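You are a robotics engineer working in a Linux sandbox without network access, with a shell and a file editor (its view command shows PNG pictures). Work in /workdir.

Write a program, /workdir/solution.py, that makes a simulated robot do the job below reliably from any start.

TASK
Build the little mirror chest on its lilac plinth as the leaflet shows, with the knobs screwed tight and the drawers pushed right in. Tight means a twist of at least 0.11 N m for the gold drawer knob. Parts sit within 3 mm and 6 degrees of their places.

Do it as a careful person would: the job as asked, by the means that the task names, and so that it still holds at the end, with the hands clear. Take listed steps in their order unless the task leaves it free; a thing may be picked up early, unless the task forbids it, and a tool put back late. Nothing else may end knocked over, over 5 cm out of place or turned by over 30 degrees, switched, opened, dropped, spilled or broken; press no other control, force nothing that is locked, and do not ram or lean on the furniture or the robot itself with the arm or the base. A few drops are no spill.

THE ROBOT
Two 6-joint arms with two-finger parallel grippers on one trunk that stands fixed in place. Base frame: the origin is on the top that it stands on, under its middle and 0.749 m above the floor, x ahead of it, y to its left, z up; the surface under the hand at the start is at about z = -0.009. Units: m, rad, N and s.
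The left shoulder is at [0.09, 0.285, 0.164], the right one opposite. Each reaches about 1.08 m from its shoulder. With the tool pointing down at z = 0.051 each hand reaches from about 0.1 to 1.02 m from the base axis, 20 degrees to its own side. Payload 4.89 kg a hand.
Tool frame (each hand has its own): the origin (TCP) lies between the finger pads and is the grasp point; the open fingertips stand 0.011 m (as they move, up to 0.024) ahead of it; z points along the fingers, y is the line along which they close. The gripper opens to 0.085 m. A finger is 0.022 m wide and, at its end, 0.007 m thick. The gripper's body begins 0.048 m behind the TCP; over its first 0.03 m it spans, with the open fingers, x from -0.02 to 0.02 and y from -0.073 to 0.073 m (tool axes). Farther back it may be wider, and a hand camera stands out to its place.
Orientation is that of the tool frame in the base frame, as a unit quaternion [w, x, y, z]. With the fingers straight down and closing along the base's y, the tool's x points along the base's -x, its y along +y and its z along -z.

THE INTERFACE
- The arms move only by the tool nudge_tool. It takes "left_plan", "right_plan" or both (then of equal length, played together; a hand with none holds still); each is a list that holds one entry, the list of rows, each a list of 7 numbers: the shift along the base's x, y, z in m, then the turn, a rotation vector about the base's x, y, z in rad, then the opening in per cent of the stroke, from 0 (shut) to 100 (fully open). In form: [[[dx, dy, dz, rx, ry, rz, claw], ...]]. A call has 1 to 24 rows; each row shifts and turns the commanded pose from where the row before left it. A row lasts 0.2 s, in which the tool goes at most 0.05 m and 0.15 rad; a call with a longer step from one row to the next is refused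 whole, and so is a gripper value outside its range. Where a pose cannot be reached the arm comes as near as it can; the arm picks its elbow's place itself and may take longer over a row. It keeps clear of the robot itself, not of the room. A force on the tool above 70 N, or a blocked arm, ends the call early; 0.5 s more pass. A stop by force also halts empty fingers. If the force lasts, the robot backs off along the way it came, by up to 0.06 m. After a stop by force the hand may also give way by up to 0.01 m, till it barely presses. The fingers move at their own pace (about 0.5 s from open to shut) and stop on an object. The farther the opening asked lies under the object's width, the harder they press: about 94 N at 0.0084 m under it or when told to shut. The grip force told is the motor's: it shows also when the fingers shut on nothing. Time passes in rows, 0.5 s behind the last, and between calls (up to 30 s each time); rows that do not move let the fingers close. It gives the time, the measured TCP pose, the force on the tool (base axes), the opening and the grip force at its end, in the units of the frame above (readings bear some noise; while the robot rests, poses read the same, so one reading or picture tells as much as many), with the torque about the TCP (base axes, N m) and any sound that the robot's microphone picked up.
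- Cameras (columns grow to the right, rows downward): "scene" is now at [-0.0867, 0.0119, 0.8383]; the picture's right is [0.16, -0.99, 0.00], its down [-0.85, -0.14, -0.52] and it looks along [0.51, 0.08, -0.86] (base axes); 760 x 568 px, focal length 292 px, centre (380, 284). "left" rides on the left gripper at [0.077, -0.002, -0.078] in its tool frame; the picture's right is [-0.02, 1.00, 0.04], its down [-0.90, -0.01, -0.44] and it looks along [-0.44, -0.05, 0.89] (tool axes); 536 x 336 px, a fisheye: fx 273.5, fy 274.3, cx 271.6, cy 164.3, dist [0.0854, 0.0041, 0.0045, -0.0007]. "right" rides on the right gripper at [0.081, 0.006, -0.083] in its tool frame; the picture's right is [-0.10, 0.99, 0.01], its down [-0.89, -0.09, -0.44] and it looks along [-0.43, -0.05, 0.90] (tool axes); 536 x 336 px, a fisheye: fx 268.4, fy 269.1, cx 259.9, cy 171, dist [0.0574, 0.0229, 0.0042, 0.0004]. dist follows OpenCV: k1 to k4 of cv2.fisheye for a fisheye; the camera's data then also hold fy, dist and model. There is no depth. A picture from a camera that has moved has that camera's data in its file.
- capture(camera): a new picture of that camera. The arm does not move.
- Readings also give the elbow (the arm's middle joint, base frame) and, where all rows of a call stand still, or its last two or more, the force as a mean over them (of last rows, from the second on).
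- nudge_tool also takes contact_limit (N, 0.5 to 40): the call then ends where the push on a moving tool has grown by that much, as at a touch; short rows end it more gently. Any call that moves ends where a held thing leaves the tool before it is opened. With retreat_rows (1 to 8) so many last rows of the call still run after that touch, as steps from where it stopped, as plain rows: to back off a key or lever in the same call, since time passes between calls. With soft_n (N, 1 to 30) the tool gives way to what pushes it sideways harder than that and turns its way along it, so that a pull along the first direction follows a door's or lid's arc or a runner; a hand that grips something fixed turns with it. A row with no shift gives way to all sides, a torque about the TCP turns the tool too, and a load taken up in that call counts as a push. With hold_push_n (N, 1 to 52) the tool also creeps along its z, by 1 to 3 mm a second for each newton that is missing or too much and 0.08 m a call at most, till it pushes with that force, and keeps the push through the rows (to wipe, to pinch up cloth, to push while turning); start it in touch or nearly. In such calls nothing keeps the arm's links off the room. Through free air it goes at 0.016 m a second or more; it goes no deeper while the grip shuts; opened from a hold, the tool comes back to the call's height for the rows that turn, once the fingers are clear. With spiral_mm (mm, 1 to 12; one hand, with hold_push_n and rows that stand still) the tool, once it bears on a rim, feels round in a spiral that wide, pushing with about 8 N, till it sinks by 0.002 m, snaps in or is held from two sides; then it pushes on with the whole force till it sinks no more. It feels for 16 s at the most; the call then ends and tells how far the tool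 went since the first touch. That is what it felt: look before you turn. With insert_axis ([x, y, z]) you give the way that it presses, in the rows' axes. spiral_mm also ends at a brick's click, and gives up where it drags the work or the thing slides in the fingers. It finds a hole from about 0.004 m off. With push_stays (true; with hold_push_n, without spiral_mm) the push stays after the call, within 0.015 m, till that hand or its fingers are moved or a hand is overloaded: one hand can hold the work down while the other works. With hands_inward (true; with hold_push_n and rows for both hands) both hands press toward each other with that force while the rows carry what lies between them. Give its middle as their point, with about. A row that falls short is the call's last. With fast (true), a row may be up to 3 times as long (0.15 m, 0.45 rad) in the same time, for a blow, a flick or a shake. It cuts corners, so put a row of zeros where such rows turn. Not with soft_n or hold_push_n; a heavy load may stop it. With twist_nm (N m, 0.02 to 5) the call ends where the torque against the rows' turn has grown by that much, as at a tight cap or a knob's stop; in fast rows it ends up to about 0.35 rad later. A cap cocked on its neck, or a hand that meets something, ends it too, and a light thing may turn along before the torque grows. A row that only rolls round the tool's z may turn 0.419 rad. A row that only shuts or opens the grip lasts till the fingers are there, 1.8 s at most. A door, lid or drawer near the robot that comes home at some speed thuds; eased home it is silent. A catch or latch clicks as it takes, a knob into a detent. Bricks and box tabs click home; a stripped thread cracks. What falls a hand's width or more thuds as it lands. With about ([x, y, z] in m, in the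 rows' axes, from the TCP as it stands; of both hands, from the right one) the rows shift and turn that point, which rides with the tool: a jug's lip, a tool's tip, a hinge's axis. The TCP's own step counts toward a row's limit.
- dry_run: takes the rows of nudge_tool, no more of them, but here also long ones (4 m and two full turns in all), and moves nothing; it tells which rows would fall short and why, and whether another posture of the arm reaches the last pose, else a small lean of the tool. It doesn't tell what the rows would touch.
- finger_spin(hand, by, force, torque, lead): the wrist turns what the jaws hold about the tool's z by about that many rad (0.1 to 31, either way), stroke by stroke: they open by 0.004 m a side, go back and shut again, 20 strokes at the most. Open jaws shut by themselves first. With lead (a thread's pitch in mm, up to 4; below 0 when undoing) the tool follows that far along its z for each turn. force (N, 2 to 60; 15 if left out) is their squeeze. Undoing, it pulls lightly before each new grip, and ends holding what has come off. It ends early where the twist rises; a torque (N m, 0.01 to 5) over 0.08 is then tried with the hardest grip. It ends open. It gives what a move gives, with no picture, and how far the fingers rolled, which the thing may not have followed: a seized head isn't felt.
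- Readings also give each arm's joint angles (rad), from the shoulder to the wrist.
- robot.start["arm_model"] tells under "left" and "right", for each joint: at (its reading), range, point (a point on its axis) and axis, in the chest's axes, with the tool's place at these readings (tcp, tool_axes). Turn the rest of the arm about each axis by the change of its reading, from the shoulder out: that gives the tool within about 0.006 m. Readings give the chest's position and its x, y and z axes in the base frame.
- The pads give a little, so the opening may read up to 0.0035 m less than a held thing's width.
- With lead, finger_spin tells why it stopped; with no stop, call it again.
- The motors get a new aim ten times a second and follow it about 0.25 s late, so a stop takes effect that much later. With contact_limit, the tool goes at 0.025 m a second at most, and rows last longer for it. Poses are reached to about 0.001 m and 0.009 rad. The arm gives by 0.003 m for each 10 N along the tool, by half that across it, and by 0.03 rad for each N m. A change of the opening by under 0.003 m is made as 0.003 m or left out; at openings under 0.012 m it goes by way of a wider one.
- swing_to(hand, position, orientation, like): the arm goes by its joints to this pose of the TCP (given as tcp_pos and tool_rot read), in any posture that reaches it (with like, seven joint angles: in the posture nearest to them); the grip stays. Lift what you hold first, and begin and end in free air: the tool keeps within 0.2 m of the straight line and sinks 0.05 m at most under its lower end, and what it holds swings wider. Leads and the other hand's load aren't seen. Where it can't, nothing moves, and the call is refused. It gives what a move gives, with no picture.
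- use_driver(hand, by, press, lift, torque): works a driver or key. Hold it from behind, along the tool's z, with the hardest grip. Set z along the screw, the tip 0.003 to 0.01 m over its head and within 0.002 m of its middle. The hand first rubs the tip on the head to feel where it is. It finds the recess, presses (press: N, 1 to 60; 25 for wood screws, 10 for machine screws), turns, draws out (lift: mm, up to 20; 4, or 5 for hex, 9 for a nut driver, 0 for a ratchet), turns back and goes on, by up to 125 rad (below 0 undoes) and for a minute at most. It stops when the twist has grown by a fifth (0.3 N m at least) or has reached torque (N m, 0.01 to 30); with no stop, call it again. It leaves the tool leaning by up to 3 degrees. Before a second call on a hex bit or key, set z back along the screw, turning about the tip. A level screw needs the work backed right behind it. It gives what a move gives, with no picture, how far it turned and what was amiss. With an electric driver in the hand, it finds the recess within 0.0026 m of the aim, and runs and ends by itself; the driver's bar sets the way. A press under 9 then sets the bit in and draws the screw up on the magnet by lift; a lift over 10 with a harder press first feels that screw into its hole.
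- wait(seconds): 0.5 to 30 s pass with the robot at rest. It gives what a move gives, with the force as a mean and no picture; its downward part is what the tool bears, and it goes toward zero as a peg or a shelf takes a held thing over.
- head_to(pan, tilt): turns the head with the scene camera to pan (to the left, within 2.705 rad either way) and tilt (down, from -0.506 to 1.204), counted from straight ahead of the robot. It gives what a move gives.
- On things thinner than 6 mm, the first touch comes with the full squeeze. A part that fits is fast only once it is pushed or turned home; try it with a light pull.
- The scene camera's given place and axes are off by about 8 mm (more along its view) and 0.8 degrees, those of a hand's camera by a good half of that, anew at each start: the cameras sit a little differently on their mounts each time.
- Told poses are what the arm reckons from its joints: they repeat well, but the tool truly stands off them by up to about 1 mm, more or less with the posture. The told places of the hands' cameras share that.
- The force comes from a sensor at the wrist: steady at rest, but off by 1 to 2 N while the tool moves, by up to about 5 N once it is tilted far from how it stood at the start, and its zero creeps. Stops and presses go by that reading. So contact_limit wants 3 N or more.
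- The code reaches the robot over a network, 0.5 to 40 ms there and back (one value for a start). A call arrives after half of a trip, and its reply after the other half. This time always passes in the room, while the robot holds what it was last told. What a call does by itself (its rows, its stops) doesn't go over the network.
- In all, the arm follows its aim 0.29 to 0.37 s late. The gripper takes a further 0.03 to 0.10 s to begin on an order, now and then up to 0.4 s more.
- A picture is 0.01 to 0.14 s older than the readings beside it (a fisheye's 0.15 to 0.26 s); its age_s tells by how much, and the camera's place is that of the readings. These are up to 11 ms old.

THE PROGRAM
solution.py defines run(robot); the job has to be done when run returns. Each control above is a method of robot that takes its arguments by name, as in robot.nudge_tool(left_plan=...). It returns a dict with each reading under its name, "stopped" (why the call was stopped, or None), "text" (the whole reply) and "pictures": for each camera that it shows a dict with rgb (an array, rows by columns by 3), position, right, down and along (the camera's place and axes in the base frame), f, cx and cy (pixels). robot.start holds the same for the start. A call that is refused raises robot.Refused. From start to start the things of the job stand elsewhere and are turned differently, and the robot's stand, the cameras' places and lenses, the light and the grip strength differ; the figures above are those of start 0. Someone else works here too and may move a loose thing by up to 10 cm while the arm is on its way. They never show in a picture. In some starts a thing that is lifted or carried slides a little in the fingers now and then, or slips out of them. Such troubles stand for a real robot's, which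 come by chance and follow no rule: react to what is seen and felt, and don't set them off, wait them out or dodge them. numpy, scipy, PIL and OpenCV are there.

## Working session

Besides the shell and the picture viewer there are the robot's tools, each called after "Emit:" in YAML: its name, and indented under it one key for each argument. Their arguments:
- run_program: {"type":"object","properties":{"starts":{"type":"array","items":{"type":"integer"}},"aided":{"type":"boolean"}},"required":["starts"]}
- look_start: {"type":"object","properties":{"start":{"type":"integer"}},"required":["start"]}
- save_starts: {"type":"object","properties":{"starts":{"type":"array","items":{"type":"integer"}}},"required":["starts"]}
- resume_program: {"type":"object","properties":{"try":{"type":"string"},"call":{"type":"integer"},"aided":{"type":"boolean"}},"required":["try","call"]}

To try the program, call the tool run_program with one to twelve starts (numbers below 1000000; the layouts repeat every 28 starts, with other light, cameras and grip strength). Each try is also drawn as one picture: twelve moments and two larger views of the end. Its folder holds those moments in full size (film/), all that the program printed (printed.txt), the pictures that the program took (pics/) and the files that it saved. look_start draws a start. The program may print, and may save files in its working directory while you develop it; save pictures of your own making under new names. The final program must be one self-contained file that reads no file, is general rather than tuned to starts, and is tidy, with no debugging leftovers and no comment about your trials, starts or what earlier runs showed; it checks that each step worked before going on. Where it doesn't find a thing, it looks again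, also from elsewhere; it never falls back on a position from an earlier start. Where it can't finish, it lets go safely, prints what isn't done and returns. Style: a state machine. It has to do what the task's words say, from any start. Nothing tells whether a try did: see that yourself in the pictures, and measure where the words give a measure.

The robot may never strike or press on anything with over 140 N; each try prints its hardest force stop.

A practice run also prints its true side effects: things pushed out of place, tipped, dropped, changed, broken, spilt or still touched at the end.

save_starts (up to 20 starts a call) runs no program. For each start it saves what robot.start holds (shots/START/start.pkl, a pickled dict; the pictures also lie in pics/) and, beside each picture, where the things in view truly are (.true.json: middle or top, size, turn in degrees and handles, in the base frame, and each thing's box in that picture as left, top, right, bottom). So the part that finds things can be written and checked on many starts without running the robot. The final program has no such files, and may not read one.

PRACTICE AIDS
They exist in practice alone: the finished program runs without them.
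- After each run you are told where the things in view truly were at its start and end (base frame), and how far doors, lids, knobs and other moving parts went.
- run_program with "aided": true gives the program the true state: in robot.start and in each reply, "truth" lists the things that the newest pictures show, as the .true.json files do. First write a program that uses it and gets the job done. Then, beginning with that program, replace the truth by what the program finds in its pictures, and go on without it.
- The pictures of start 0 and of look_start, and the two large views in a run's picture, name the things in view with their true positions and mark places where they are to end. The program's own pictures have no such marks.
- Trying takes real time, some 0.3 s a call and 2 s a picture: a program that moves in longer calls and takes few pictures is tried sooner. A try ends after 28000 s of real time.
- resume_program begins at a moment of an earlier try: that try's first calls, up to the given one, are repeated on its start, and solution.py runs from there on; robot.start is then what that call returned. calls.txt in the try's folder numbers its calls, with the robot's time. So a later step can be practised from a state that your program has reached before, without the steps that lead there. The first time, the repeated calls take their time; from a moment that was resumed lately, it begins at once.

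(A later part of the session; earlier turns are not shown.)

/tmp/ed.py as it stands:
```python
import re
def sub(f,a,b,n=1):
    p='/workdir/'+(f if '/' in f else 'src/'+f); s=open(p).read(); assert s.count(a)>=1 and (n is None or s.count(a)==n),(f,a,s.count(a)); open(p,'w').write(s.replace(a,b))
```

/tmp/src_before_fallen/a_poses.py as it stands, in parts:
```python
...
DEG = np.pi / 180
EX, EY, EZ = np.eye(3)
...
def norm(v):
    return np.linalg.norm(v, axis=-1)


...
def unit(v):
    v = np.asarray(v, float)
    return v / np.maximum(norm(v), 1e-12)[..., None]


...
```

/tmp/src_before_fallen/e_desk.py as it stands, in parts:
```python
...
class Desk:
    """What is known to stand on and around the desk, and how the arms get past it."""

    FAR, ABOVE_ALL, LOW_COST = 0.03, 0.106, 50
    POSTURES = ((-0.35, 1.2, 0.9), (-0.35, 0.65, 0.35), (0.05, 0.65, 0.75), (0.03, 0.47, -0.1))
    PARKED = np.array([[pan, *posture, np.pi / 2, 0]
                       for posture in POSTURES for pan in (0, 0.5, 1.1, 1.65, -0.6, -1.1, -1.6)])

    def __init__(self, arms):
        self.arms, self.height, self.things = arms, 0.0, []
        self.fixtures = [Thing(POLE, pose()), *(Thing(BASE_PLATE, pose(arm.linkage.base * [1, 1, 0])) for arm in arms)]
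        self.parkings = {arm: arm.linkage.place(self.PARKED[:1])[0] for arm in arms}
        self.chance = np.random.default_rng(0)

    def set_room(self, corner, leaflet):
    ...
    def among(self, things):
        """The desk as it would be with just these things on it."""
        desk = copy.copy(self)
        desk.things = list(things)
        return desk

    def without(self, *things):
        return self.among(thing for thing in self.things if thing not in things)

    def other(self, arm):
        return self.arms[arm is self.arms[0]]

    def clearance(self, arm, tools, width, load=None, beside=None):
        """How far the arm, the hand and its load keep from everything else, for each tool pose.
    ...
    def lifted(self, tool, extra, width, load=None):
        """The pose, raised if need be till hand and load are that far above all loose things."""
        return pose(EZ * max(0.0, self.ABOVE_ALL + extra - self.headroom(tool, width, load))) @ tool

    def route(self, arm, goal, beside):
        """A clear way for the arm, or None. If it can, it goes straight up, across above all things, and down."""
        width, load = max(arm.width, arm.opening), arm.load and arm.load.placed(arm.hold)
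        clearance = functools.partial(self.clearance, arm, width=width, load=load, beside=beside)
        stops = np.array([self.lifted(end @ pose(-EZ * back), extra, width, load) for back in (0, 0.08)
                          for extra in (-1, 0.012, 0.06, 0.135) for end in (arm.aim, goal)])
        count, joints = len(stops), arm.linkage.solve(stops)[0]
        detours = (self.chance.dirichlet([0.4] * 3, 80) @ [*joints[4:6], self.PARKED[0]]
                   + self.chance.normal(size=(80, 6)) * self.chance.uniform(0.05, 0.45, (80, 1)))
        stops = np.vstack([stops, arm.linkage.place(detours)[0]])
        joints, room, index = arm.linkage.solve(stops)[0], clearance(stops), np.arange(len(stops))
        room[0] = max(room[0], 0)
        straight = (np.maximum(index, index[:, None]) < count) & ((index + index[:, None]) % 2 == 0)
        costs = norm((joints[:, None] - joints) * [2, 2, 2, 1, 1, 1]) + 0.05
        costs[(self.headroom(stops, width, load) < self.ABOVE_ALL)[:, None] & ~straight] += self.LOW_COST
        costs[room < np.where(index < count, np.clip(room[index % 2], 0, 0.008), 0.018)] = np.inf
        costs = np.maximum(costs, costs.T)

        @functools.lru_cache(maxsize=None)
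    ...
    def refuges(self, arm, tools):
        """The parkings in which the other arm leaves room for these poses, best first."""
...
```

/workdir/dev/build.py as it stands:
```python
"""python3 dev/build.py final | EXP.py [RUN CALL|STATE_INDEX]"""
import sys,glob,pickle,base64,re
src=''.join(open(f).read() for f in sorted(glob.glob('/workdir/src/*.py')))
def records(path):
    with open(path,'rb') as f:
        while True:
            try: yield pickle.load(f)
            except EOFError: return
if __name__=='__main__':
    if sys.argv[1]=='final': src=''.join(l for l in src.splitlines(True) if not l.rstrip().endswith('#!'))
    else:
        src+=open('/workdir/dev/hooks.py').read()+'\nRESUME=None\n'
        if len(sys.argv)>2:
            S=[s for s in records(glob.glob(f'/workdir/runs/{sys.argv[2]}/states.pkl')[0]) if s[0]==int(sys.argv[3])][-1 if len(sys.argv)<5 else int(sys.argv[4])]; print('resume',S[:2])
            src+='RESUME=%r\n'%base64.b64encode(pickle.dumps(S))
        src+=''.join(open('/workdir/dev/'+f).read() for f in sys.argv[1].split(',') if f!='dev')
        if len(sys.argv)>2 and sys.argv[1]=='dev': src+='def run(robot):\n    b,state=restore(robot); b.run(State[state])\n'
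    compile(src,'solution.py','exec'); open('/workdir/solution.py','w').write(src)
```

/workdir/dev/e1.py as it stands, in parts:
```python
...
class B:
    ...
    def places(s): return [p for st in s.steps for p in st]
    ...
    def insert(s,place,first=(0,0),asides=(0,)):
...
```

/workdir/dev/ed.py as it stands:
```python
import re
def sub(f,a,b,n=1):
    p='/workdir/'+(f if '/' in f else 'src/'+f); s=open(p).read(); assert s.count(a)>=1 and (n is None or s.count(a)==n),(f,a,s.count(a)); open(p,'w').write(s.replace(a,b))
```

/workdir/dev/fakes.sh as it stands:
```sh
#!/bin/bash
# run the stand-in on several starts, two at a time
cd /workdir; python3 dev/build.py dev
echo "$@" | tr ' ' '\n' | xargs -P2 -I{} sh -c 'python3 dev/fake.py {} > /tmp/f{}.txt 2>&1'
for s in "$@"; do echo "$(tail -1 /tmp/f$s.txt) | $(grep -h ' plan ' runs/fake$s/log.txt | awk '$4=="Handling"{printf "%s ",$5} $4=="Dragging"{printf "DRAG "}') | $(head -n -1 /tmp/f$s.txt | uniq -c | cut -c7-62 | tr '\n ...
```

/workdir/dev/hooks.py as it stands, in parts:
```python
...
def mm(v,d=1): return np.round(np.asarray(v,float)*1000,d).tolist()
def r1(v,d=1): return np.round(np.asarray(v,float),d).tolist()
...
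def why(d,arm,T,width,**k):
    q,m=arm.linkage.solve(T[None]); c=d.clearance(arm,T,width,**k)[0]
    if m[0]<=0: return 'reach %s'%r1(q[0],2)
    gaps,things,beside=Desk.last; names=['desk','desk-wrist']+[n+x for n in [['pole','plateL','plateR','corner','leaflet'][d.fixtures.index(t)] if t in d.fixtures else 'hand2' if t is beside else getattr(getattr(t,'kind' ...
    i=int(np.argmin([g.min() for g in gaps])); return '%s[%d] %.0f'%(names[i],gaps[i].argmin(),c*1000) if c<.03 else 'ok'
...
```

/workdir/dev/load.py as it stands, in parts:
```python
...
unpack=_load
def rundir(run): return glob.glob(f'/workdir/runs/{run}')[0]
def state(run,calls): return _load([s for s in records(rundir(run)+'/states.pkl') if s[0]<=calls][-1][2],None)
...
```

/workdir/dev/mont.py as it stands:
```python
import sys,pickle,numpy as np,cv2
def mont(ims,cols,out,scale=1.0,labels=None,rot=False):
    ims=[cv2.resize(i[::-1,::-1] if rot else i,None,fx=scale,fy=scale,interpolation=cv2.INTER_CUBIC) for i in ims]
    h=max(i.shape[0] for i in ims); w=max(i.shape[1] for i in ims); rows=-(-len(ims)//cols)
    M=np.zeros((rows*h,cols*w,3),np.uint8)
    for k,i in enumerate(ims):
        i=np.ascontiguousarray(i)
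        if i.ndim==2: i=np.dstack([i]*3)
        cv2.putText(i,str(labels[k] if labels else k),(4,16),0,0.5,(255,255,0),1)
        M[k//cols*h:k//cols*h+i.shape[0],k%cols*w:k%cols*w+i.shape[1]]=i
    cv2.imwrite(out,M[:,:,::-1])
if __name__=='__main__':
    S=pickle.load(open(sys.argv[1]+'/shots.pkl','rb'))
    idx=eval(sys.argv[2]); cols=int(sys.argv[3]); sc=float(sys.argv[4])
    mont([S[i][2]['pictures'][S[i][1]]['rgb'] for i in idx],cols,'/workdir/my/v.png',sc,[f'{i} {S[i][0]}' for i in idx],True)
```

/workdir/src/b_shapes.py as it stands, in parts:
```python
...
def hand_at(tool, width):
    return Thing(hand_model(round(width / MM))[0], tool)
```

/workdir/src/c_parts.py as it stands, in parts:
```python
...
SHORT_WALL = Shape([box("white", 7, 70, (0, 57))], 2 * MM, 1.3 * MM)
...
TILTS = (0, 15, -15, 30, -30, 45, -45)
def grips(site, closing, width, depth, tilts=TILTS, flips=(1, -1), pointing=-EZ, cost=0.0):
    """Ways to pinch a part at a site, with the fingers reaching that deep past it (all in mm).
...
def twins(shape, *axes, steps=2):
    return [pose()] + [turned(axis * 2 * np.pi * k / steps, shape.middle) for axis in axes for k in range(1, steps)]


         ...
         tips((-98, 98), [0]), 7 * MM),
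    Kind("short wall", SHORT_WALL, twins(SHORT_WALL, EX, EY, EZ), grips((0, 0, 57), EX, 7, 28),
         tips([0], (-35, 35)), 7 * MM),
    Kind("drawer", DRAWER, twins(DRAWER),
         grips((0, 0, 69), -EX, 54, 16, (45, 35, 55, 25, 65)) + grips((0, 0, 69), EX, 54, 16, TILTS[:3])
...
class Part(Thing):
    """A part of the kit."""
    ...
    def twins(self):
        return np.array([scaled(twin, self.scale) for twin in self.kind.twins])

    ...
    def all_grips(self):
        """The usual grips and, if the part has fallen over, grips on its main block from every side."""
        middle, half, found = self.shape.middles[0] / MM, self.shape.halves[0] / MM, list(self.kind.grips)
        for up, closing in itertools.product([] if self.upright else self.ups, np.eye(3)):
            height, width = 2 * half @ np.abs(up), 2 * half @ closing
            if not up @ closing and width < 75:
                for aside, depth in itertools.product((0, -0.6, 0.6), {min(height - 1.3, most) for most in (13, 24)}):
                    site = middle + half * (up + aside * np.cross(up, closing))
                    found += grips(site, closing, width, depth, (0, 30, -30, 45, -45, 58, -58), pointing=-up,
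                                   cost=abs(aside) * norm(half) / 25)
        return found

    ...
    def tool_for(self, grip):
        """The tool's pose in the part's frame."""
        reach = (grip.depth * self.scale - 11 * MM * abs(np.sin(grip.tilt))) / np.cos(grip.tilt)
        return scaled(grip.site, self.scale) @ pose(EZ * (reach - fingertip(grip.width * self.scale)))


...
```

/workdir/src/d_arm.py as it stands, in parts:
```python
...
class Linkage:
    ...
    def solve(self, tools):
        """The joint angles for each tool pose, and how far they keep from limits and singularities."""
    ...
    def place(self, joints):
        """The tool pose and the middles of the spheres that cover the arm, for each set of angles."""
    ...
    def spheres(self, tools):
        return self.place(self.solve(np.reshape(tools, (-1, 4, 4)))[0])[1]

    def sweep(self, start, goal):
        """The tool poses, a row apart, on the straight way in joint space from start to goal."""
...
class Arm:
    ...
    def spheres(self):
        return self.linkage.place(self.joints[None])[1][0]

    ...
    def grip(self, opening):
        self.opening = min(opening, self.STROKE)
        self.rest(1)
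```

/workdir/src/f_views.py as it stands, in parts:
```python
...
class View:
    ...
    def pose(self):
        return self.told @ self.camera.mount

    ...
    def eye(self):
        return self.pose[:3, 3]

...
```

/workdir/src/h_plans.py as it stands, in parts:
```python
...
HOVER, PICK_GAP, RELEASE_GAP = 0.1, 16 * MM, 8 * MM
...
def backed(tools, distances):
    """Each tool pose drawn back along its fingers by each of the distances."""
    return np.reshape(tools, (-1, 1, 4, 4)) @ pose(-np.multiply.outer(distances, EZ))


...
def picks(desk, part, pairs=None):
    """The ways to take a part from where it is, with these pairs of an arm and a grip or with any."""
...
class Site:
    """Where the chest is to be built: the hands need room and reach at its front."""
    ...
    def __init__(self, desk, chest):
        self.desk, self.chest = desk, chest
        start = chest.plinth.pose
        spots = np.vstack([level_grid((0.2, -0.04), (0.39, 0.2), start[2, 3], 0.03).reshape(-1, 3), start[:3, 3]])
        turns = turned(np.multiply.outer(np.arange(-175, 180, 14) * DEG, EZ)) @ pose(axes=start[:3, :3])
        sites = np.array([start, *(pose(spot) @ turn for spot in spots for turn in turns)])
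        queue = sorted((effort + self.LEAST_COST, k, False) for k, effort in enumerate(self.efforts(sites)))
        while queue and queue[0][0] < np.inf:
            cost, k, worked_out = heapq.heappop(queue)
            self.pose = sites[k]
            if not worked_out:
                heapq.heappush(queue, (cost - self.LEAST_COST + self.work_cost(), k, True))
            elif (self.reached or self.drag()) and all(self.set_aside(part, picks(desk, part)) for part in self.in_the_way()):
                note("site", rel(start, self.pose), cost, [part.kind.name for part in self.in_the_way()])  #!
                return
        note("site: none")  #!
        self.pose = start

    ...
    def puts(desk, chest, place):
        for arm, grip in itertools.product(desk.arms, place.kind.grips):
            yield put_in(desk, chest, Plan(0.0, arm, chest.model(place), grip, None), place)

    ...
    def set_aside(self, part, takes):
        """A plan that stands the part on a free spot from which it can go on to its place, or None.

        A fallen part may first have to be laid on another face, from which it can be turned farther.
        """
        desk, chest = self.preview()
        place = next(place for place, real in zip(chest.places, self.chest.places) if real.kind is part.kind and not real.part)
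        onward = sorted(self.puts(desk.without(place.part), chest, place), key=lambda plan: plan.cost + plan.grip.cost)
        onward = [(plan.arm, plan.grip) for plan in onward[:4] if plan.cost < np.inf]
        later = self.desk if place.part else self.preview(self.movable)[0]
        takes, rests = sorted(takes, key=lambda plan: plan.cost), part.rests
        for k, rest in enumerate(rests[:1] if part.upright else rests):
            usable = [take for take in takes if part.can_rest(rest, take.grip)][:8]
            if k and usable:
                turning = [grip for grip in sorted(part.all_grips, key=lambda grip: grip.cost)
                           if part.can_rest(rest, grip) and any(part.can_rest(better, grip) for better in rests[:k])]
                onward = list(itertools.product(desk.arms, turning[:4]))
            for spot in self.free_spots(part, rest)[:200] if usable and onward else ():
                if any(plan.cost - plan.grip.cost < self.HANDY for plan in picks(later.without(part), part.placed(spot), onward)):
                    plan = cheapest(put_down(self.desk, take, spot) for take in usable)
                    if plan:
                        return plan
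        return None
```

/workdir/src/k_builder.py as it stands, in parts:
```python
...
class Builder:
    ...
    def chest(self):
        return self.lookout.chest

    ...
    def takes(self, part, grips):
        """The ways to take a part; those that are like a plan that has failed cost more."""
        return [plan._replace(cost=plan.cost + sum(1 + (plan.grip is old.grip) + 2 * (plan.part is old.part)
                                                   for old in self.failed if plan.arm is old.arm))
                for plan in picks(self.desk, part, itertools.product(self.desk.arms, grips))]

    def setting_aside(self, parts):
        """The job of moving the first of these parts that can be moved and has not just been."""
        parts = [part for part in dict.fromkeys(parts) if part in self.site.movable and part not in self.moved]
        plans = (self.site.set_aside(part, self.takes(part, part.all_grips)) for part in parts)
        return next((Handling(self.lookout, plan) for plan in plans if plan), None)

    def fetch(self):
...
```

View /workdir/my/v.png

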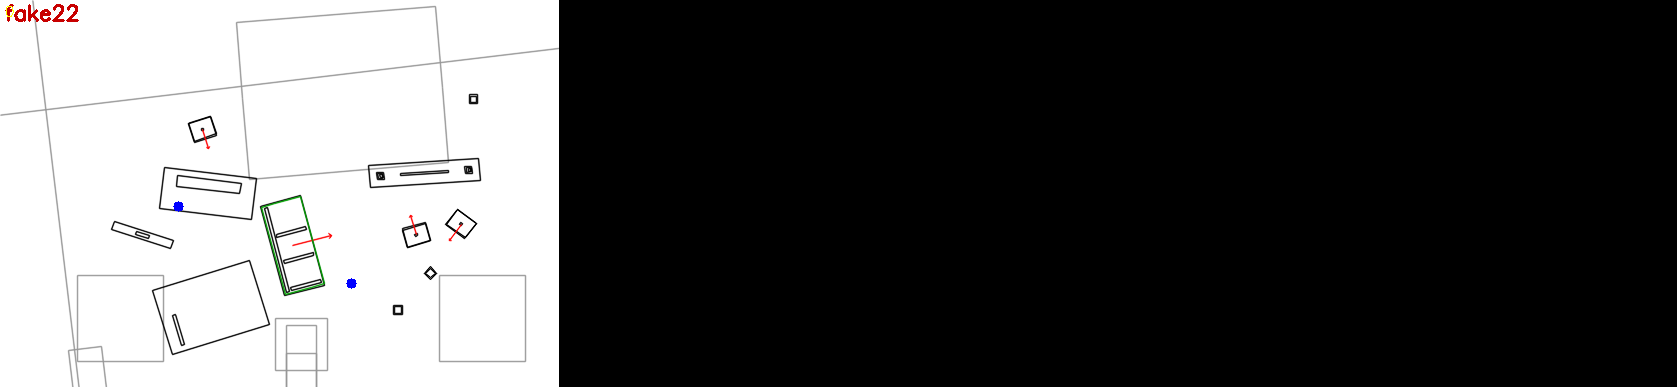

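```bash
cd /workdir; cat > /tmp/t.py <<'EOF'
import sys; sys.path.insert(0,'/workdir/dev')
from load import *
b=state('fake22',9999); d=b.desk; L,R=d.arms; part=[p for p in b.lookout.loose if p.kind.name=='short wall'][0]
g=part.kind.grips[5]; T=(part.pose@part.twins@part.tool_for(g)); T=T[T[:,2,2]<-.3][0]
P=L.linkage.place(d.PARKED)[0]
for q,p in zip(d.PARKED,P): print(r1(q[:4],2),why(d,L,p,.085),'|',[why(d.among([]),R,t,.03,beside=hand_at(p,.085)) for t in backed(T,(0,HOVER))[0]])
print(L.linkage.low,L.linkage.high,L.linkage.shoulder)
EOF
python3 /tmp/t.py
```

```text
[0.0, -0.35, 1.2, 0.9] ok | ['arm-other[27] -88', 'arm-other[27] -92']
[0.5, -0.35, 1.2, 0.9] corner-arm[10] -23 | ['arm-other[31] -88', 'hand-other[15] -63']
[1.1, -0.35, 1.2, 0.9] corner-arm[10] -82 | ['arm-other[31] -26', 'hand-other[40] -15']
[1.65, -0.35, 1.2, 0.9] corner-arm[8] -120 | ['hand-other[62] 6', 'hand-other[62] 26']
[-0.6, -0.35, 1.2, 0.9] corner-arm[19] -9 | ['hand-other[93] -38', 'hand-other[93] -37']
[-1.1, -0.35, 1.2, 0.9] corner[0] -85 | ['hand-other[92] -3', 'arm-other[23] 14']
[-1.6, -0.35, 1.2, 0.9] corner-arm[27] -180 | ['hand-other[62] 6', 'hand-other[65] 28']
[0.0, -0.35, 0.65, 0.35] reach [0.0, -0.35, 0.65, 0.35, 1.57, 0.0] | ['arm-other[27] -88', 'arm-other[27] -92']
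[0.5, -0.35, 0.65, 0.35] reach [0.5, -0.35, 0.65, 0.35, 1.57, 0.0] | ['arm-other[31] -88', 'hand-other[15] -63']
[1.1, -0.35, 0.65, 0.35] reach [1.1, -0.35, 0.65, 0.35, 1.57, 0.0] | ['arm-other[31] -26', 'hand-other[40] -15']
[1.65, -0.35, 0.65, 0.35] reach [1.65, -0.35, 0.65, 0.35, 1.57, -0.0] | ['hand-other[62] 6', 'hand-other[62] 26']
[-0.6, -0.35, 0.65, 0.35] reach [-0.6, -0.35, 0.65, 0.35, 1.57, -0.0] | ['hand-other[93] -38', 'hand-other[93] -37']
[-1.1, -0.35, 0.65, 0.35] reach [-1.1, -0.35, 0.65, 0.35, 1.57, -0.0] | ['hand-other[92] -3', 'arm-other[23] 14']
[-1.6, -0.35, 0.65, 0.35] reach [-1.6, -0.35, 0.65, 0.35, 1.57, -0.0] | ['hand-other[62] 6', 'hand-other[65] 28']
[0.0, 0.05, 0.65, 0.75] ok | ['arm-other[31] -59', 'hand-other[91] -49']
[0.5, 0.05, 0.65, 0.75] ok | ['arm-other[31] -101', 'arm-other[31] -81']
[1.1, 0.05, 0.65, 0.75] ok | ['arm-other[27] -35', 'arm-other[28] -39']
[1.65, 0.05, 0.65, 0.75] corner-arm[0] -40 | ['hand-other[62] 6', 'hand-other[62] 26']
[-0.6, 0.05, 0.65, 0.75] corner-arm[19] -67 | ['hand-other[93] -38', 'hand-other[93] 4']
[-1.1, 0.05, 0.65, 0.75] corner-arm[27] -179 | ['hand-other[92] -3', 'hand-other[65] 28']
[-1.6, 0.05, 0.65, 0.75] corner-arm[19] -212 | ['hand-other[62] 6', 'hand-other[65] 28']
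[0.0, 0.03, 0.47, -0.1] hand-self[60] 10 | ['arm-other[31] -60', 'hand-other[91] -51']
[0.5, 0.03, 0.47, -0.1] hand-self[60] 10 | ['arm-other[31] -100', 'arm-other[31] -82']
[1.1, 0.03, 0.47, -0.1] hand-self[60] 10 | ['arm-other[27] -32', 'arm-other[28] -35']
[1.65, 0.03, 0.47, -0.1] corner-arm[0] -40 | ['hand-other[62] 6', 'hand-other[62] 26']
[-0.6, 0.03, 0.47, -0.1] corner-arm[19] -33 | ['hand-other[93] -38', 'hand-other[93] 2']
[-1.1, 0.03, 0.47, -0.1] corner-arm[23] -108 | ['hand-other[92] -3', 'hand-other[65] 28']
[-1.6, 0.03, 0.47, -0.1] corner-arm[23] -207 | ['hand-other[62] 6', 'hand-other[65] 28']
[-2.96706 -1.65806  0.03491 -1.15192 -2.96706 -3.05433] [2.96706 1.95477 2.86234 4.76475 2.96706 3.05433] 0.13800425999999996
```

```bash
cd /workdir; cat > /tmp/t.py <<'EOF'
import sys; sys.path.insert(0,'/workdir/dev')
from load import *
b=state('fake22',9999); d=b.desk; L,R=d.arms; part=[p for p in b.lookout.loose if p.kind.name=='short wall'][0]
Q=np.array([[pan,lift,bend,lift+bend+dp,np.pi/2,0] for pan in np.arange(-1.6,1.7,.1) for lift in(-.7,-.5,-.35,-.15,.05,.25,.5) for bend in(.47,.65,.9,1.2,1.5) for dp in(0,-.5)])
P=L.linkage.place(Q)[0]; c=d.clearance(L,P,.085); ok=(c>.012)&(np.abs(L.linkage.solve(P)[0]-Q).max(1)<.01); print(ok.sum(),np.unique(Q[ok,0].round(1)))
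print('postures ok in free space',[tuple(r1(q[1:4],2)) for q in Q[ok] if abs(q[0]-.0)<.01 and q[2]<1 and q[1]<.1])
for g in part.kind.grips[:10]+grips((0,20,57),EX,7,28,(0,15,-15)):
  for T in (part.pose@part.twins@part.tool_for(g)):
    if T[2,2]>-.3: continue
    W=backed(T,(0,.05,HOVER))[0]; r=[d.clearance(R,W,.023,beside=hand_at(p,.085)).min() for p in P[ok]] if d.clearance(R,W,.023).min()>-.01 else [-1]
    k=np.argmax(r)
    if r[k]>-.02: print(round(g.tilt/DEG),mm(T[:3,3],0),r1(T[:3,0]),mm(r[k]),r1(Q[ok][k][:4],2),[why(d,R,w,.023,beside=hand_at(P[ok][k],.085)) for w in W])
EOF
python3 /tmp/t.py; cat dev/t_dry.py | cut -c1-240; grep -n "dry\|guard" -r runs/02[678]*/log.txt | head -5 | cut -c1-400
```

```text
479 [-1.1 -1.  -0.9 -0.8 -0.7 -0.6 -0.5 -0.4 -0.3 -0.2 -0.1  0.   0.1  0.2  0.3  0.4  0.5  0.6  0.7  0.8  0.9  1.   1.1  1.2]
postures ok in free space [(-0.35, 0.9, 0.55), (-0.35, 0.9, 0.05), (-0.15, 0.47, 0.32), (-0.15, 0.65, 0.5), (-0.15, 0.65, 0.0), (-0.15, 0.9, 0.75), (-0.15, 0.9, 0.25), (0.05, 0.47, 0.52), (0.05, 0.47, 0.02), (0.05, 0.65, 0.7), (0.05, 0.65, 0.2), (0.05, 0.9, 0.95), (0.05, 0.9, 0.45)]
0 [34.0, 285.0, 53.0] [-1.0, -0.3, 0.0] -5.9 [-1.0, -0.15, 0.47, 0.32] ['hand-other[27] -6', 'hand-other[27] -5', 'arm-other[27] -2']
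0 [34.0, 285.0, 53.0] [1.0, 0.3, 0.0] -18.2 [-1.0, -0.15, 0.47, 0.32] ['hand-other[88] -18', 'hand-other[88] -10', 'hand-other[88] -12']
0 [34.0, 285.0, 53.0] [1.0, 0.3, 0.0] -18.2 [-1.0, -0.15, 0.47, 0.32] ['hand-other[88] -18', 'hand-other[88] -10', 'hand-other[88] -12']
0 [34.0, 285.0, 53.0] [-1.0, -0.3, 0.0] -5.9 [-1.0, -0.15, 0.47, 0.32] ['hand-other[27] -6', 'hand-other[27] -5', 'arm-other[27] -2']
15 [35.0, 285.0, 55.0] [0.9, 0.3, 0.3] -7.9 [-1.0, -0.35, 0.9, 0.55] ['hand-other[88] -8', 'arm-other[23] 13', 'arm-other[23] 1']
15 [35.0, 285.0, 55.0] [-0.9, -0.3, -0.3] 2.3 [-1.0, -0.15, 0.47, 0.32] ['hand-other[27] 2', 'hand-other[27] 13', 'hand-other[27] 29']
-15 [35.0, 285.0, 55.0] [-0.9, -0.3, -0.3] 2.3 [-1.0, -0.15, 0.47, 0.32] ['hand-other[27] 2', 'hand-other[27] 13', 'hand-other[27] 29']
-15 [35.0, 285.0, 55.0] [0.9, 0.3, 0.3] -7.9 [-1.0, -0.35, 0.9, 0.55] ['hand-other[88] -8', 'arm-other[23] 13', 'arm-other[23] 1']
30 [35.0, 285.0, 56.0] [0.8, 0.3, 0.5] -9.2 [-1.1, -0.5, 1.2, 0.2] ['short wall[0] 8', 'pole-arm[16] 7', 'pole-arm[16] -9']
30 [35.0, 285.0, 56.0] [-0.8, -0.3, -0.5] -9.2 [-1.1, -0.5, 1.2, 0.2] ['short wall[0] 8', 'pole-arm[16] 7', 'pole-arm[16] -9']
-30 [35.0, 285.0, 56.0] [-0.8, -0.3, -0.5] -9.2 [-1.1, -0.5, 1.2, 0.2] ['short wall[0] 8', 'pole-arm[16] 7', 'pole-arm[16] -9']
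-30 [35.0, 285.0, 56.0] [0.8, 0.3, 0.5] -9.2 [-1.1, -0.5, 1.2, 0.2] ['short wall[0] 8', 'pole-arm[16] 7', 'pole-arm[16] -9']
0 [15.0, 279.0, 53.0] [-1.0, -0.3, 0.0] 7.8 [-1.0, -0.15, 0.47, 0.32] ['short wall[0] 8', 'hand-other[27] 10', 'hand-other[27] 16']
0 [15.0, 279.0, 53.0] [1.0, 0.3, 0.0] -10.2 [-1.0, -0.15, 0.47, 0.32] ['hand-other[88] -10', 'hand-other[88] -3', 'hand-other[88] 7']
15 [54.0, 291.0, 55.0] [0.9, 0.3, 0.3] -18.1 [-1.0, -0.35, 0.9, 0.55] ['hand-other[88] -18', 'hand-other[89] -1', 'arm-other[23] -6']
-15 [15.0, 279.0, 55.0] [-0.9, -0.3, -0.3] 7.8 [-1.0, -0.35, 0.9, 0.55] ['short wall[0] 8', 'arm-other[23] 21', 'arm-other[23] 10']
-15 [15.0, 279.0, 55.0] [0.9, 0.3, 0.3] 6.4 [-1.0, -0.35, 0.9, 0.55] ['hand-other[88] 6', 'arm-other[23] 21', 'arm-other[23] 10']
from load import *
import re
D=pickle.load(open('runs/028_start0/dry.pkl','rb')); b=state('028_start0',0); d=b.desk; d.height=-1; A={a.side:a for a in d.arms}
def caps(L,T,w):
    q=L.solve(T[None])[0]; pan,lift,bend,pitch,yaw,roll=q[0]; out,ac=heading(pan),heading(pan+np.pi/2)
    u=np.sin(lift)*out+np.cos(lift)*EZ; e=L.upper*u; f=np.sin(lift+bend)*out+np.cos(lift+bend)*EZ; n=e+L.lower*f
    link=np.cos(lift+bend-pitch)*out-np.sin(lift+bend-pitch)*EZ; z=np.cos(yaw)*ac+np.sin(yaw)*np.cross(ac,link); k=n+L.offset*ac; c=k+L.wrist*link
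    C=[('sh',-.1*EZ,.02*EZ,.06),('ua0',.038*ac,.158*ac,.06),('ua',.138*ac,.138*ac+.4*u,.05),('fa0',e+.027*ac,e+.147*ac,.055),('fa',e+.007*ac+.01*f,e+.007*ac+.39*f,.038),('w1',n-.013*ac,n+.127*ac,.04),('w2a',k-.01*link,k+.11*link,.04),('w2b'
    return [(nm,(a+np.linspace(0,1,25)[:,None]*(e_-a))*L.mirror+L.base,r) for nm,a,e_,r in C]+[('hand',apply(T,hand_points(w)[::2]),0)]
def true_gap(arm,T,oT,w):
    C=caps(arm.linkage,T,w); O=caps(d.other(arm).linkage,oT,w); g=lambda a,c:(spatial.distance.cdist(a[1],c[1]).min()-a[2]-c[2],a[0]+'-'+c[0])
    own=min([g(C[i],C[j]) for i in range(5) for j in range(5,10) if i<3 or j>7]+[(d.fixtures[0].gap(c[1],1.).min()-c[2],c[0]+'-pole') for c in C])
    return own,min(g(a,c) for a in C for c in O)
if __name__=='__main__':
  B=[];OK=[]
  for side,p,text,oT,oq,w in D:
    arm=A[side]; m=re.search(r"\(row (\d+): (.*?); short by ([0-9.]+) m and ([0-9.]+)",text); k=int(m[1])-1 if m else len(p)
    if m and k>=len(p)-5 and 'meet' in m[2]:
        s=min(1,float(m[3])/.03); T=pose(EZ*.03*s)@p[k]; own,oth=true_gap(arm,T,oT,w); t=oth if 'other' in m[2] else own
        B.append((m[2][-4:],t[1],round(t[0]*1000),why(d,arm,T,w,beside=hand_at(oT,w)),round(s,1)))
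    elif not m: own,oth=true_gap(arm,p[-1],oT,w); OK+=[('body',own[1],round(own[0]*1000)),(' arm',oth[1],round(oth[0]*1000))]
  for key,g in itertools.groupby(sorted(B),lambda x:x[:2]): print(key,' '.join('%d(%s|%s)'%x[2:] for x in g))
  print('OK:'); print('; '.join('%s %s %s'%(*key,[x[2] for x in g][:4]) for key,g in itertools.groupby(sorted(x for x in OK if x[2]<60),lambda x:x[:2])))
```

```bash
cd /workdir; cat > /tmp/p3.py <<'EOF'
import sys; sys.path.insert(0,'/workdir/dev')
from ed import sub
sub('c_parts.py','''twins(SHORT_WALL, EX, EY, EZ), grips((0, 0, 57), EX, 7, 28),
''','''twins(SHORT_WALL, EX, EY, EZ),
         grips((0, 0, 57), EX, 7, 28) + grips((0, 20, 57), EX, 7, 28, TILTS[:3], cost=2),
''')
sub('e_desk.py','''((-0.35, 1.2, 0.9), (-0.35, 0.65, 0.35), (0.05, 0.65, 0.75), (0.03, 0.47, -0.1))''','''((-0.35, 1.2, 0.9), (-0.15, 0.5, 0.35), (0.05, 0.65, 0.75))''')
sub('e_desk.py','''(0, 0.5, 1.1, 1.65, -0.6, -1.1, -1.6)''','''(0, 0.5, 1.1, 1.4, 1.65, -0.5, -0.8, -1, -1.3, -1.6)''')
EOF
python3 /tmp/p3.py; time dev/fakes.sh 22 10 19 14 2>&1 | cut -c1-250
```

```text
start 22 t 309 calls 198 pics 57 cpu 146 | drawer rail DRAG  | 9 FETCH: the right arm has no clear way;1 Not done: a short wall is not fitted; a top is not fit;
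start 10 t 995 calls 648 pics 151 cpu 94 | drawer DRAG drawer drawer drawer rail  | 1 The chest is built.;
start 19 t 993 calls 634 pics 148 cpu 99 | drawer rail DRAG drawer knob  | 1 The chest is built.;
start 14 t 1000 calls 648 pics 152 cpu 54 | drawer rail DRAG knob drawer knob  | 1 The chest is built.;
real	3m21.600s
user	6m28.569s
sys	0m1.680s
```

```bash
cd /workdir; grep -m4 -B2 -A1 "no way" runs/fake22/log.txt | cut -c1-220 | head -12; cat > /tmp/t.py <<'EOF'
import sys; sys.path.insert(0,'/workdir/dev')
from load import *
st=[s for s in records(rundir('fake22')+'/states.pkl') if s[1]=='FETCH'][-1]; b=unpack(st[2],None); d=b.desk; L,R=d.arms; p=b.job.plan
print(r1(L.joints,2),r1(R.joints,2),r1(R.linkage.solve(p.pick[None])[0],2))
for ref in d.refuges(R,backed(p.pick,(0,HOVER))): print(r1(L.linkage.solve(ref[None])[0],2),d.route(L,ref,R.hand) is not None,why(d,L,ref,.085),why(d,L,ref,.085,beside=R.hand),d.route(R,p.pick@pose(-EZ*HOVER),hand_at(ref,.085)) is not None)
EOF
python3 /tmp/t.py
```

```text
  293 #243 plan Seating short wall right 9.16 tilt -15.0
  293 #243 == FETCH
  301 #245 no way right from [321.0, -286.0, 585.0] [0.0, 0.0, -1.0] ['ok', 'ok', 'ok', 'ok'] | beside ok 8
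  301 #245 no way right to [-10.0, 272.0, 152.0] [0.2, 0.1, -1.0] ['ok', 'ok', 'ok', 'ok'] | beside ok 2
  301 #245 no way: other can go [True, True] False
  301 #245 TROUBLE the right arm has no clear way
--
  301 #245 plan Seating short wall right 13.16 tilt -15.0
  301 #245 == FETCH
  301 #246 no way right from [321.0, -286.0, 585.0] [0.0, 0.0, -1.0] ['ok', 'ok', 'ok', 'ok'] | beside ok 8
  301 #246 no way right to [-10.0, 272.0, 152.0] [0.2, 0.1, -1.0] ['ok', 'ok', 'ok', 'ok'] | beside ok 2
[-0.8, -0.15, 0.5, 0.35, 1.57, -0.0] [0.0, -0.35, 1.2, 0.9, 1.57, 0.0] [[1.53, 0.64, 1.54, 2.27, 1.82, 1.22]]
[[-0.8, -0.15, 0.5, 0.35, 1.57, -0.0]] True corner-arm[19] 16 corner-arm[19] 16 False
```

```bash
cd /workdir; cat >> /tmp/t.py <<'EOF'
G=p.pick@pose(-EZ*HOVER)
for ref in d.refuges(R,[G,R.aim]):
  h=hand_at(ref,.085); print(r1(L.linkage.solve(ref[None])[0],2),[why(d,R,t,.023,beside=h) for t in backed(p.pick,(0,.03,.06))[0]])
  print([why(d,R,t,.085,beside=h) for t in R.linkage.sweep(G,R.aim)[:14]])
  print([why(d,R,d.lifted(G,e,.085),.085,beside=h) for e in(.012,.06,.135)])
  print([d.route(R,G,h) is not None for _ in range(4)])
EOF
python3 /tmp/t.py
```

```text
[-0.8, -0.15, 0.5, 0.35, 1.57, -0.0] [0.0, -0.35, 1.2, 0.9, 1.57, 0.0] [[1.53, 0.64, 1.54, 2.27, 1.82, 1.22]]
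[[-0.8, -0.15, 0.5, 0.35, 1.57, -0.0]] True corner-arm[19] 16 corner-arm[19] 16 False
[[-0.8, -0.15, 0.5, 0.35, 1.57, -0.0]] ['short wall[0] 8', 'short wall[0] 8', 'ok']
['hand-other[30] 24', 'hand-other[1] -8', 'hand-other[1] -38', 'arm-other[30] -58', 'arm-other[27] -64', 'arm-other[27] -50', 'arm-other[27] -25', 'arm-other[27] 6', 'ok', 'ok', 'ok', 'ok', 'ok', 'ok']
['ok', 'ok', 'arm-other[23] 23']
[False, False, False, False]
[[-0.5, -0.15, 0.5, 0.35, 1.57, -0.0]] ['hand-other[1] -1', 'short wall[0] 8', 'arm-other[23] 10']
['arm-other[31] -7', 'arm-other[31] -44', 'arm-other[31] -77', 'arm-other[27] -87', 'arm-other[28] -67', 'arm-other[27] -35', 'arm-other[27] 0', 'ok', 'ok', 'ok', 'ok', 'ok', 'ok', 'ok']
['arm-other[23] 8', 'arm-other[23] 6', 'arm-other[23] -2']
[False, False, False, False]
```

```bash
cd /workdir; cat > /tmp/p3.py <<'EOF'
import sys; sys.path.insert(0,'/workdir/dev')
from ed import sub
sub('e_desk.py','''        stops = np.vstack([stops, arm.linkage.place(detours)[0]])
''','''        inward = unit((arm.linkage.base - stops[2:8, :3, 3]) * [1, 1, 0])
        stops = np.vstack([stops, arm.linkage.place(detours)[0], *(pose(inward * far) @ stops[2:8] for far in (0.12, 0.24))])
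''')
EOF
python3 /tmp/p3.py; python3 /tmp/t.py | grep False; time dev/fakes.sh 22 3 2>&1 | cut -c1-250
```

```text
[[-0.8, -0.15, 0.5, 0.35, 1.57, -0.0]] True corner-arm[19] 16 corner-arm[19] 16 False
[False, False, False, False]
[False, False, False, False]
start 22 t 309 calls 198 pics 57 cpu 147 | drawer rail DRAG  | 9 FETCH: the right arm has no clear way;1 Not done: a short wall is not fitted; a top is not fit;
start 3 t 909 calls 595 pics 144 cpu 59 | drawer DRAG  | 1 The chest is built.;
real	2m27.734s
user	3m22.827s
sys	0m0.813s
```

```bash
cd /workdir; head -3 /tmp/t.py > /tmp/t2.py; cat >> /tmp/t2.py <<'EOF'
G=p.pick@pose(-EZ*HOVER); h=hand_at(d.refuges(R,[G,R.aim])[0],.085)
print(mm(L.spheres[[4,7,12,20,31]],0)); print(mm(R.linkage.spheres(G)[0][[4,12,14,22,25,27,31]],0))
for z in (0.15,.3):
  for y in np.arange(.27,-.1,-.05):
    print(round(y,2),[why(d,R,pose((x,y,z),G[:3,:3]),.023,beside=h).replace('other','o').replace('hand','h') for x in np.arange(-.01,.25,.04)])
EOF
python3 /tmp/t2.py | cut -c1-200
```

```text
[[159.0, 324.0, 164.0], [142.0, 307.0, 322.0], [115.0, 278.0, 584.0], [83.0, 434.0, 830.0], [275.0, 449.0, 868.0]]
[[-78.0, -419.0, 164.0], [-77.0, -207.0, 532.0], [48.0, -207.0, 532.0], [56.0, 113.0, 395.0], [-70.0, 139.0, 377.0], [-73.0, 252.0, 400.0], [-49.0, 260.0, 304.0]]
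0.27 ['ok', 'h-o[27] 23', 'h-o[1] -10', 'h-o[1] -42', 'arm-o[31] -66', 'arm-o[28] -78', 'arm-o[28] -67']
0.22 ['pole-arm[21] -3', 'pole-arm[21] -2', 'pole-arm[21] 0', 'arm-o[31] -4', 'arm-o[31] -22', 'arm-o[28] -28', 'arm-o[28] -22']
0.17 ['pole-arm[21] -53', 'pole-arm[21] -52', 'pole-arm[21] -41', 'pole-arm[21] -9', 'pole-arm[21] 23', 'arm-o[27] 21', 'arm-o[27] 25']
0.12 ['pole-arm[21] -77', 'pole-arm[21] -75', 'pole-arm[21] -43', 'pole-arm[21] -12', 'pole-arm[21] 20', 'ok', 'ok']
0.07 ['pole-arm[22] -82', 'pole-arm[22] -71', 'pole-arm[22] -36', 'pole-arm[21] -9', 'pole-arm[21] 19', 'ok', 'ok']
0.02 ['pole-arm[23] -89', 'pole-arm[23] -69', 'pole[0] -31', 'pole-arm[22] 1', 'ok', 'ok', 'ok']
-0.03 ['pole-arm[27] -48', 'pole-arm[26] -45', 'pole-arm[23] -25', 'pole-arm[23] 13', 'ok', 'ok', 'ok']
-0.08 ['pole[0] -15', 'pole[0] -3', 'pole-arm[23] 15', 'ok', 'ok', 'ok', 'ok']
0.27 ['arm-o[23] 12', 'arm-o[27] -7', 'arm-o[27] -35', 'arm-o[31] -58', 'arm-o[30] -88', 'arm-o[28] -92', 'arm-o[27] -68']
0.22 ['pole-arm[21] -3', 'pole-arm[21] -2', 'h-o[1] -2', 'arm-o[27] -27', 'arm-o[27] -47', 'arm-o[27] -51', 'arm-o[27] -37']
0.17 ['pole-arm[21] -53', 'pole-arm[21] -52', 'pole-arm[21] -41', 'pole-arm[21] -9', 'arm-o[27] -1', 'arm-o[27] -4', 'arm-o[27] 5']
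0.12 ['pole-arm[21] -77', 'pole-arm[21] -75', 'pole-arm[21] -43', 'pole-arm[21] -12', 'pole-arm[21] 20', 'ok', 'ok']
0.07 ['pole-arm[22] -82', 'pole-arm[22] -71', 'pole-arm[22] -36', 'pole-arm[21] -9', 'pole-arm[21] 19', 'ok', 'ok']
0.02 ['pole-arm[23] -89', 'pole-arm[23] -69', 'pole[0] -31', 'pole-arm[22] 1', 'ok', 'ok', 'ok']
-0.03 ['pole-arm[27] -48', 'pole-arm[26] -45', 'pole-arm[23] -25', 'pole-arm[23] 13', 'ok', 'ok', 'ok']
-0.08 ['pole[0] -15', 'pole[0] -3', 'pole-arm[23] 15', 'ok', 'ok', 'ok', 'ok']
```

```bash
cd /workdir; cat > /tmp/p3.py <<'EOF'
import sys; sys.path.insert(0,'/workdir/dev')
from ed import sub
sub('e_desk.py','''        inward = unit((arm.linkage.base - stops[2:8, :3, 3]) * [1, 1, 0])
        stops = np.vstack([stops, arm.linkage.place(detours)[0], *(pose(inward * far) @ stops[2:8] for far in (0.12, 0.24))])
''','''        stops = np.vstack([stops, arm.linkage.place(detours)[0]])
''')
sub('c_parts.py','''twins(SHORT_WALL, EX, EY, EZ),
         grips((0, 0, 57), EX, 7, 28) + grips((0, 20, 57), EX, 7, 28, TILTS[:3], cost=2),
''','''twins(SHORT_WALL, EX, EY, EZ), grips((0, 0, 57), EX, 7, 28),
''')
sub('c_parts.py','''"""The usual grips and, if the part has fallen over, grips on its main block from every side."""''','''"""The grips with which the part can be fitted, and dearer ones on its main block from every side."""''')
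sub('c_parts.py','''itertools.product([] if self.upright else self.ups, np.eye(3))''','''itertools.product(self.ups, np.eye(3))''')
sub('c_parts.py','''cost=abs(aside) * norm(half) / 25)''','''cost=3 + abs(aside) * norm(half) / 25)''')
sub('h_plans.py','''        while queue and queue[0][0] < np.inf:''','''        takes = functools.lru_cache(maxsize=None)(lambda part: list(picks(desk, part)))
        while queue and queue[0][0] < np.inf:''')
sub('h_plans.py','''self.set_aside(part, picks(desk, part))''','''self.set_aside(part, takes(part))''')
sub('k_builder.py','''        parts = [part for part in dict.fromkeys(parts) if part in self.site.movable and part not in self.moved]
        plans = (self.site.set_aside(part, self.takes(part, part.all_grips)) for part in parts)
''','''        plans = (self.site.set_aside(part, self.takes(part, part.all_grips))
                 for part in dict.fromkeys(parts) if part not in self.moved)
''')
EOF
python3 /tmp/p3.py; time dev/fakes.sh 22 3 2>&1 | cut -c1-250; grep " plan " runs/fake22/log.txt | cut -c1-80 | head -12; grep -h " plan " runs/fake*/log.txt runs/025*/log.txt | awk '$(NF-2)>7.5{print $4,$5,$(NF-2)}' | sort | uniq | tr '\n' ';'
```

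```text
start 22 t 348 calls 218 pics 61 cpu 79 | drawer rail DRAG knob knob  | 9 CHOOSE: there is no way to fit the short wall;1 Not done: a short wall is not fitted; a top is not fit;
start 3 t 910 calls 595 pics 144 cpu 74 | drawer DRAG  | 1 The chest is built.;
   92 #87 plan Handling drawer left 3.06 tilt 0.0
  121 #104 plan Handling rail right 3.79 tilt 0.0
  147 #120 plan Seating long wall right 4.36 tilt 0.0
  178 #148 plan Dragging long wall right 1.37 tilt 0.0
  201 #162 plan Seating short wall right 3.47 tilt 0.0
  227 #188 plan Seating short wall right 3.9 tilt 0.0
  259 #215 plan Seating short wall right 6.1 tilt 0.0
  293 #243 plan Handling knob right 4.01 tilt 0.0
  319 #259 plan Handling knob right 3.79 tilt 55.0
Handling knob 8.12;Handling knob 9.19;Handling knob 9.36;Handling rail 10.52;Handling rail 13.42;Handling rail 13.52;Handling rail 9.95;Screwing knob 10.23;Screwing knob 12.8;Screwing knob 7.59;Screwing knob 7.62;Screwing knob 7.64;Screwing knob 7.77;Screwing knob 8.33;Screwing knob 8.35;Screwing knob 8.57;Screwing knob 8.87;Screwing knob 9.78;Sliding drawer 7.89;Sliding drawer 8.24;
real	1m19.800s
user	2m31.892s
sys	0m0.855s
```

```bash
cd /workdir; cat > /tmp/t.py <<'EOF'
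import sys; sys.path.insert(0,'/workdir/dev')
from load import *
b=state('fake22',9999); d=b.desk; L,R=d.arms; part=[p for p in b.lookout.loose if p.kind.name=='short wall'][0]
seen=set()
for g in part.all_grips:
  if g.width>.06 and g.depth>.02:
    for T in part.pose@part.twins@part.tool_for(g):
      key=tuple(r1(T[:3,[0,2]].ravel(),1))
      if T[2,2]<-.3 and key not in seen:
        seen.add(key); print(r1(T[:3,2]),r1(T[:3,0]),[why(d,a,w,.089).replace('reach','') for a in (L,R) for w in backed(T,(0,HOVER))[0]])
print([(p.arm.side,round(p.cost,1)) for p in picks(d,part)])
EOF
python3 /tmp/t.py | cut -c1-210
```

```text
[0.0, 0.0, -1.0] [0.3, -1.0, 0.0] [' [0.41, -1.67, 2.79, 1.12, 1.57, 2.28]', ' [0.41, -1.44, 2.56, 1.11, 1.57, 2.28]', 'hand-other[0] -7', 'hand-other[8] 21']
[0.0, 0.0, -1.0] [-0.3, 1.0, 0.0] [' [0.41, -1.67, 2.79, 1.12, 1.57, -0.86]', ' [0.41, -1.44, 2.56, 1.11, 1.57, -0.86]', 'hand-other[75] -9', 'hand-other[78] 7']
[0.1, -0.5, -0.9] [0.3, -0.8, 0.5] [' [1.22, -2.18, 2.91, 1.25, 1.54, 3.09]', ' [-4.38, -1.74, 2.73, 1.43, 1.87, -2.58]', 'arm-other[31] -64', ' [1.5, 1.11, 0.35, 0.97, 1.75, -0.32]']
[-0.1, 0.5, -0.9] [-0.3, 0.8, 0.5] ['corner-arm[10] -116', 'corner-arm[10] -113', 'short wall[0] 8', 'pole-arm[21] 19']
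[0.1, -0.5, -0.9] [-0.3, 0.8, -0.5] [' [1.22, -2.18, 2.91, 1.25, 1.54, -0.05]', ' [-4.38, -1.74, 2.73, 1.43, 1.87, 0.56]', 'arm-other[31] -64', ' [1.5, 1.11, 0.35, 0.97, 1.75, 2.82]']
[-0.1, 0.5, -0.9] [0.3, -0.8, -0.5] ['corner-arm[10] -116', 'corner-arm[10] -113', 'short wall[0] 8', 'pole-arm[21] 19']
[0.2, -0.7, -0.7] [0.2, -0.7, 0.7] [' [-4.41, -2.68, 2.97, 0.98, 1.98, -2.69]', ' [-3.95, -1.97, 2.85, 1.34, 2.24, -2.24]', 'pole-arm[8] -81', ' [1.53, 1.34, 0.0, 0.59, 1.81, -0.24]']
[-0.2, 0.7, -0.7] [-0.2, 0.7, 0.7] ['hand-self[78] -16', 'corner-arm[10] 2', 'pole-arm[21] -31', 'ok']
[0.2, -0.7, -0.7] [-0.2, 0.7, -0.7] [' [-4.41, -2.68, 2.97, 0.98, 1.98, 0.45]', ' [-3.95, -1.97, 2.85, 1.34, 2.24, 0.9]', 'pole-arm[8] -81', ' [1.53, 1.34, 0.0, 0.59, 1.81, 2.9]']
[-0.2, 0.7, -0.7] [0.2, -0.7, -0.7] ['corner-arm[10] -11', 'corner-arm[10] 2', 'pole-arm[21] -31', 'ok']
[0.2, -0.8, -0.5] [0.2, -0.5, 0.8] [' [-4.16, -3.36, 2.94, 0.39, 2.26, -2.6]', ' [-3.16, -1.02, 2.89, 1.46, 2.52, -1.08]', ' [1.51, 1.45, 0.0, 0.47, 1.87, -0.19]', ' [1.54, 1.41, 0.0, 0.42, 1.84, -0.18]']
[-0.2, 0.8, -0.5] [-0.2, 0.5, 0.8] ['hand-self[48] -4', 'ok', 'pole-arm[21] -31', 'pole-arm[21] -11']
[0.2, -0.8, -0.5] [-0.2, 0.5, -0.8] [' [-4.16, -3.36, 2.94, 0.39, 2.26, 0.54]', ' [-3.16, -1.02, 2.89, 1.46, 2.52, 2.06]', ' [1.51, 1.45, 0.0, 0.47, 1.87, 2.95]', ' [1.54, 1.41, 0.0, 0.42, 1.84, 2.97]']
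[-0.2, 0.8, -0.5] [0.2, -0.5, -0.8] [' [1.05, 0.05, 2.5, 1.55, 1.76, 3.02]', ' [1.1, 0.11, 2.23, 1.33, 1.72, 3.05]', 'pole-arm[21] -31', 'pole-arm[21] -11']
[('left', 8.6), ('left', 8.6), ('left', 10.4), ('left', 9.7), ('left', 9.8), ('left', 10.4), ('left', 9.8), ('left', 9.7), ('left', 6.7), ('left', 6.7), ('left', 8.1), ('left', 8.1), ('left', 7.8), ('left', 9.3
```

```bash
cd /workdir; cat > /tmp/p3.py <<'EOF'
import sys; sys.path.insert(0,'/workdir/dev')
from ed import sub
sub('h_plans.py','''        place = next(place for place, real in zip(chest.places, self.chest.places) if real.kind is part.kind and not real.part)
        onward = sorted(self.puts(desk.without(place.part), chest, place), key=lambda plan: plan.cost + plan.grip.cost)
''','''        place = next(place for place, real in zip(chest.places, self.chest.places) if real.kind is part.kind and not real.part)
        desk = desk.without(*(other.part for other in chest.places[chest.places.index(place):]))
        onward = sorted(self.puts(desk, chest, place), key=lambda plan: plan.cost + plan.grip.cost)
''')
EOF
python3 /tmp/p3.py; time dev/fakes.sh 22 9 2>&1 | cut -c1-250; grep " plan " runs/fake22/log.txt | cut -c1-80 | sed -n 7,10p
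```

```text
start 22 t 1038 calls 673 pics 154 cpu 93 | drawer rail DRAG short drawer knob knob knob  | 1 The chest is built.;
start 9 t 898 calls 591 pics 144 cpu 54 | DRAG drawer  | 1 The chest is built.;
  259 #215 plan Seating short wall right 6.1 tilt 0.0
  293 #243 plan Handling short wall left 8.29 tilt -30.0
  322 #260 plan Seating short wall right 3.59 tilt 0.0
  358 #289 plan Seating top left 3.59 tilt 0.0
real	1m34.016s
user	2m25.180s
sys	0m0.779s
```

```bash
cd /workdir; python3 dev/build.py dev
cp -r src /tmp/src_run030
```

```text
(no output)
```

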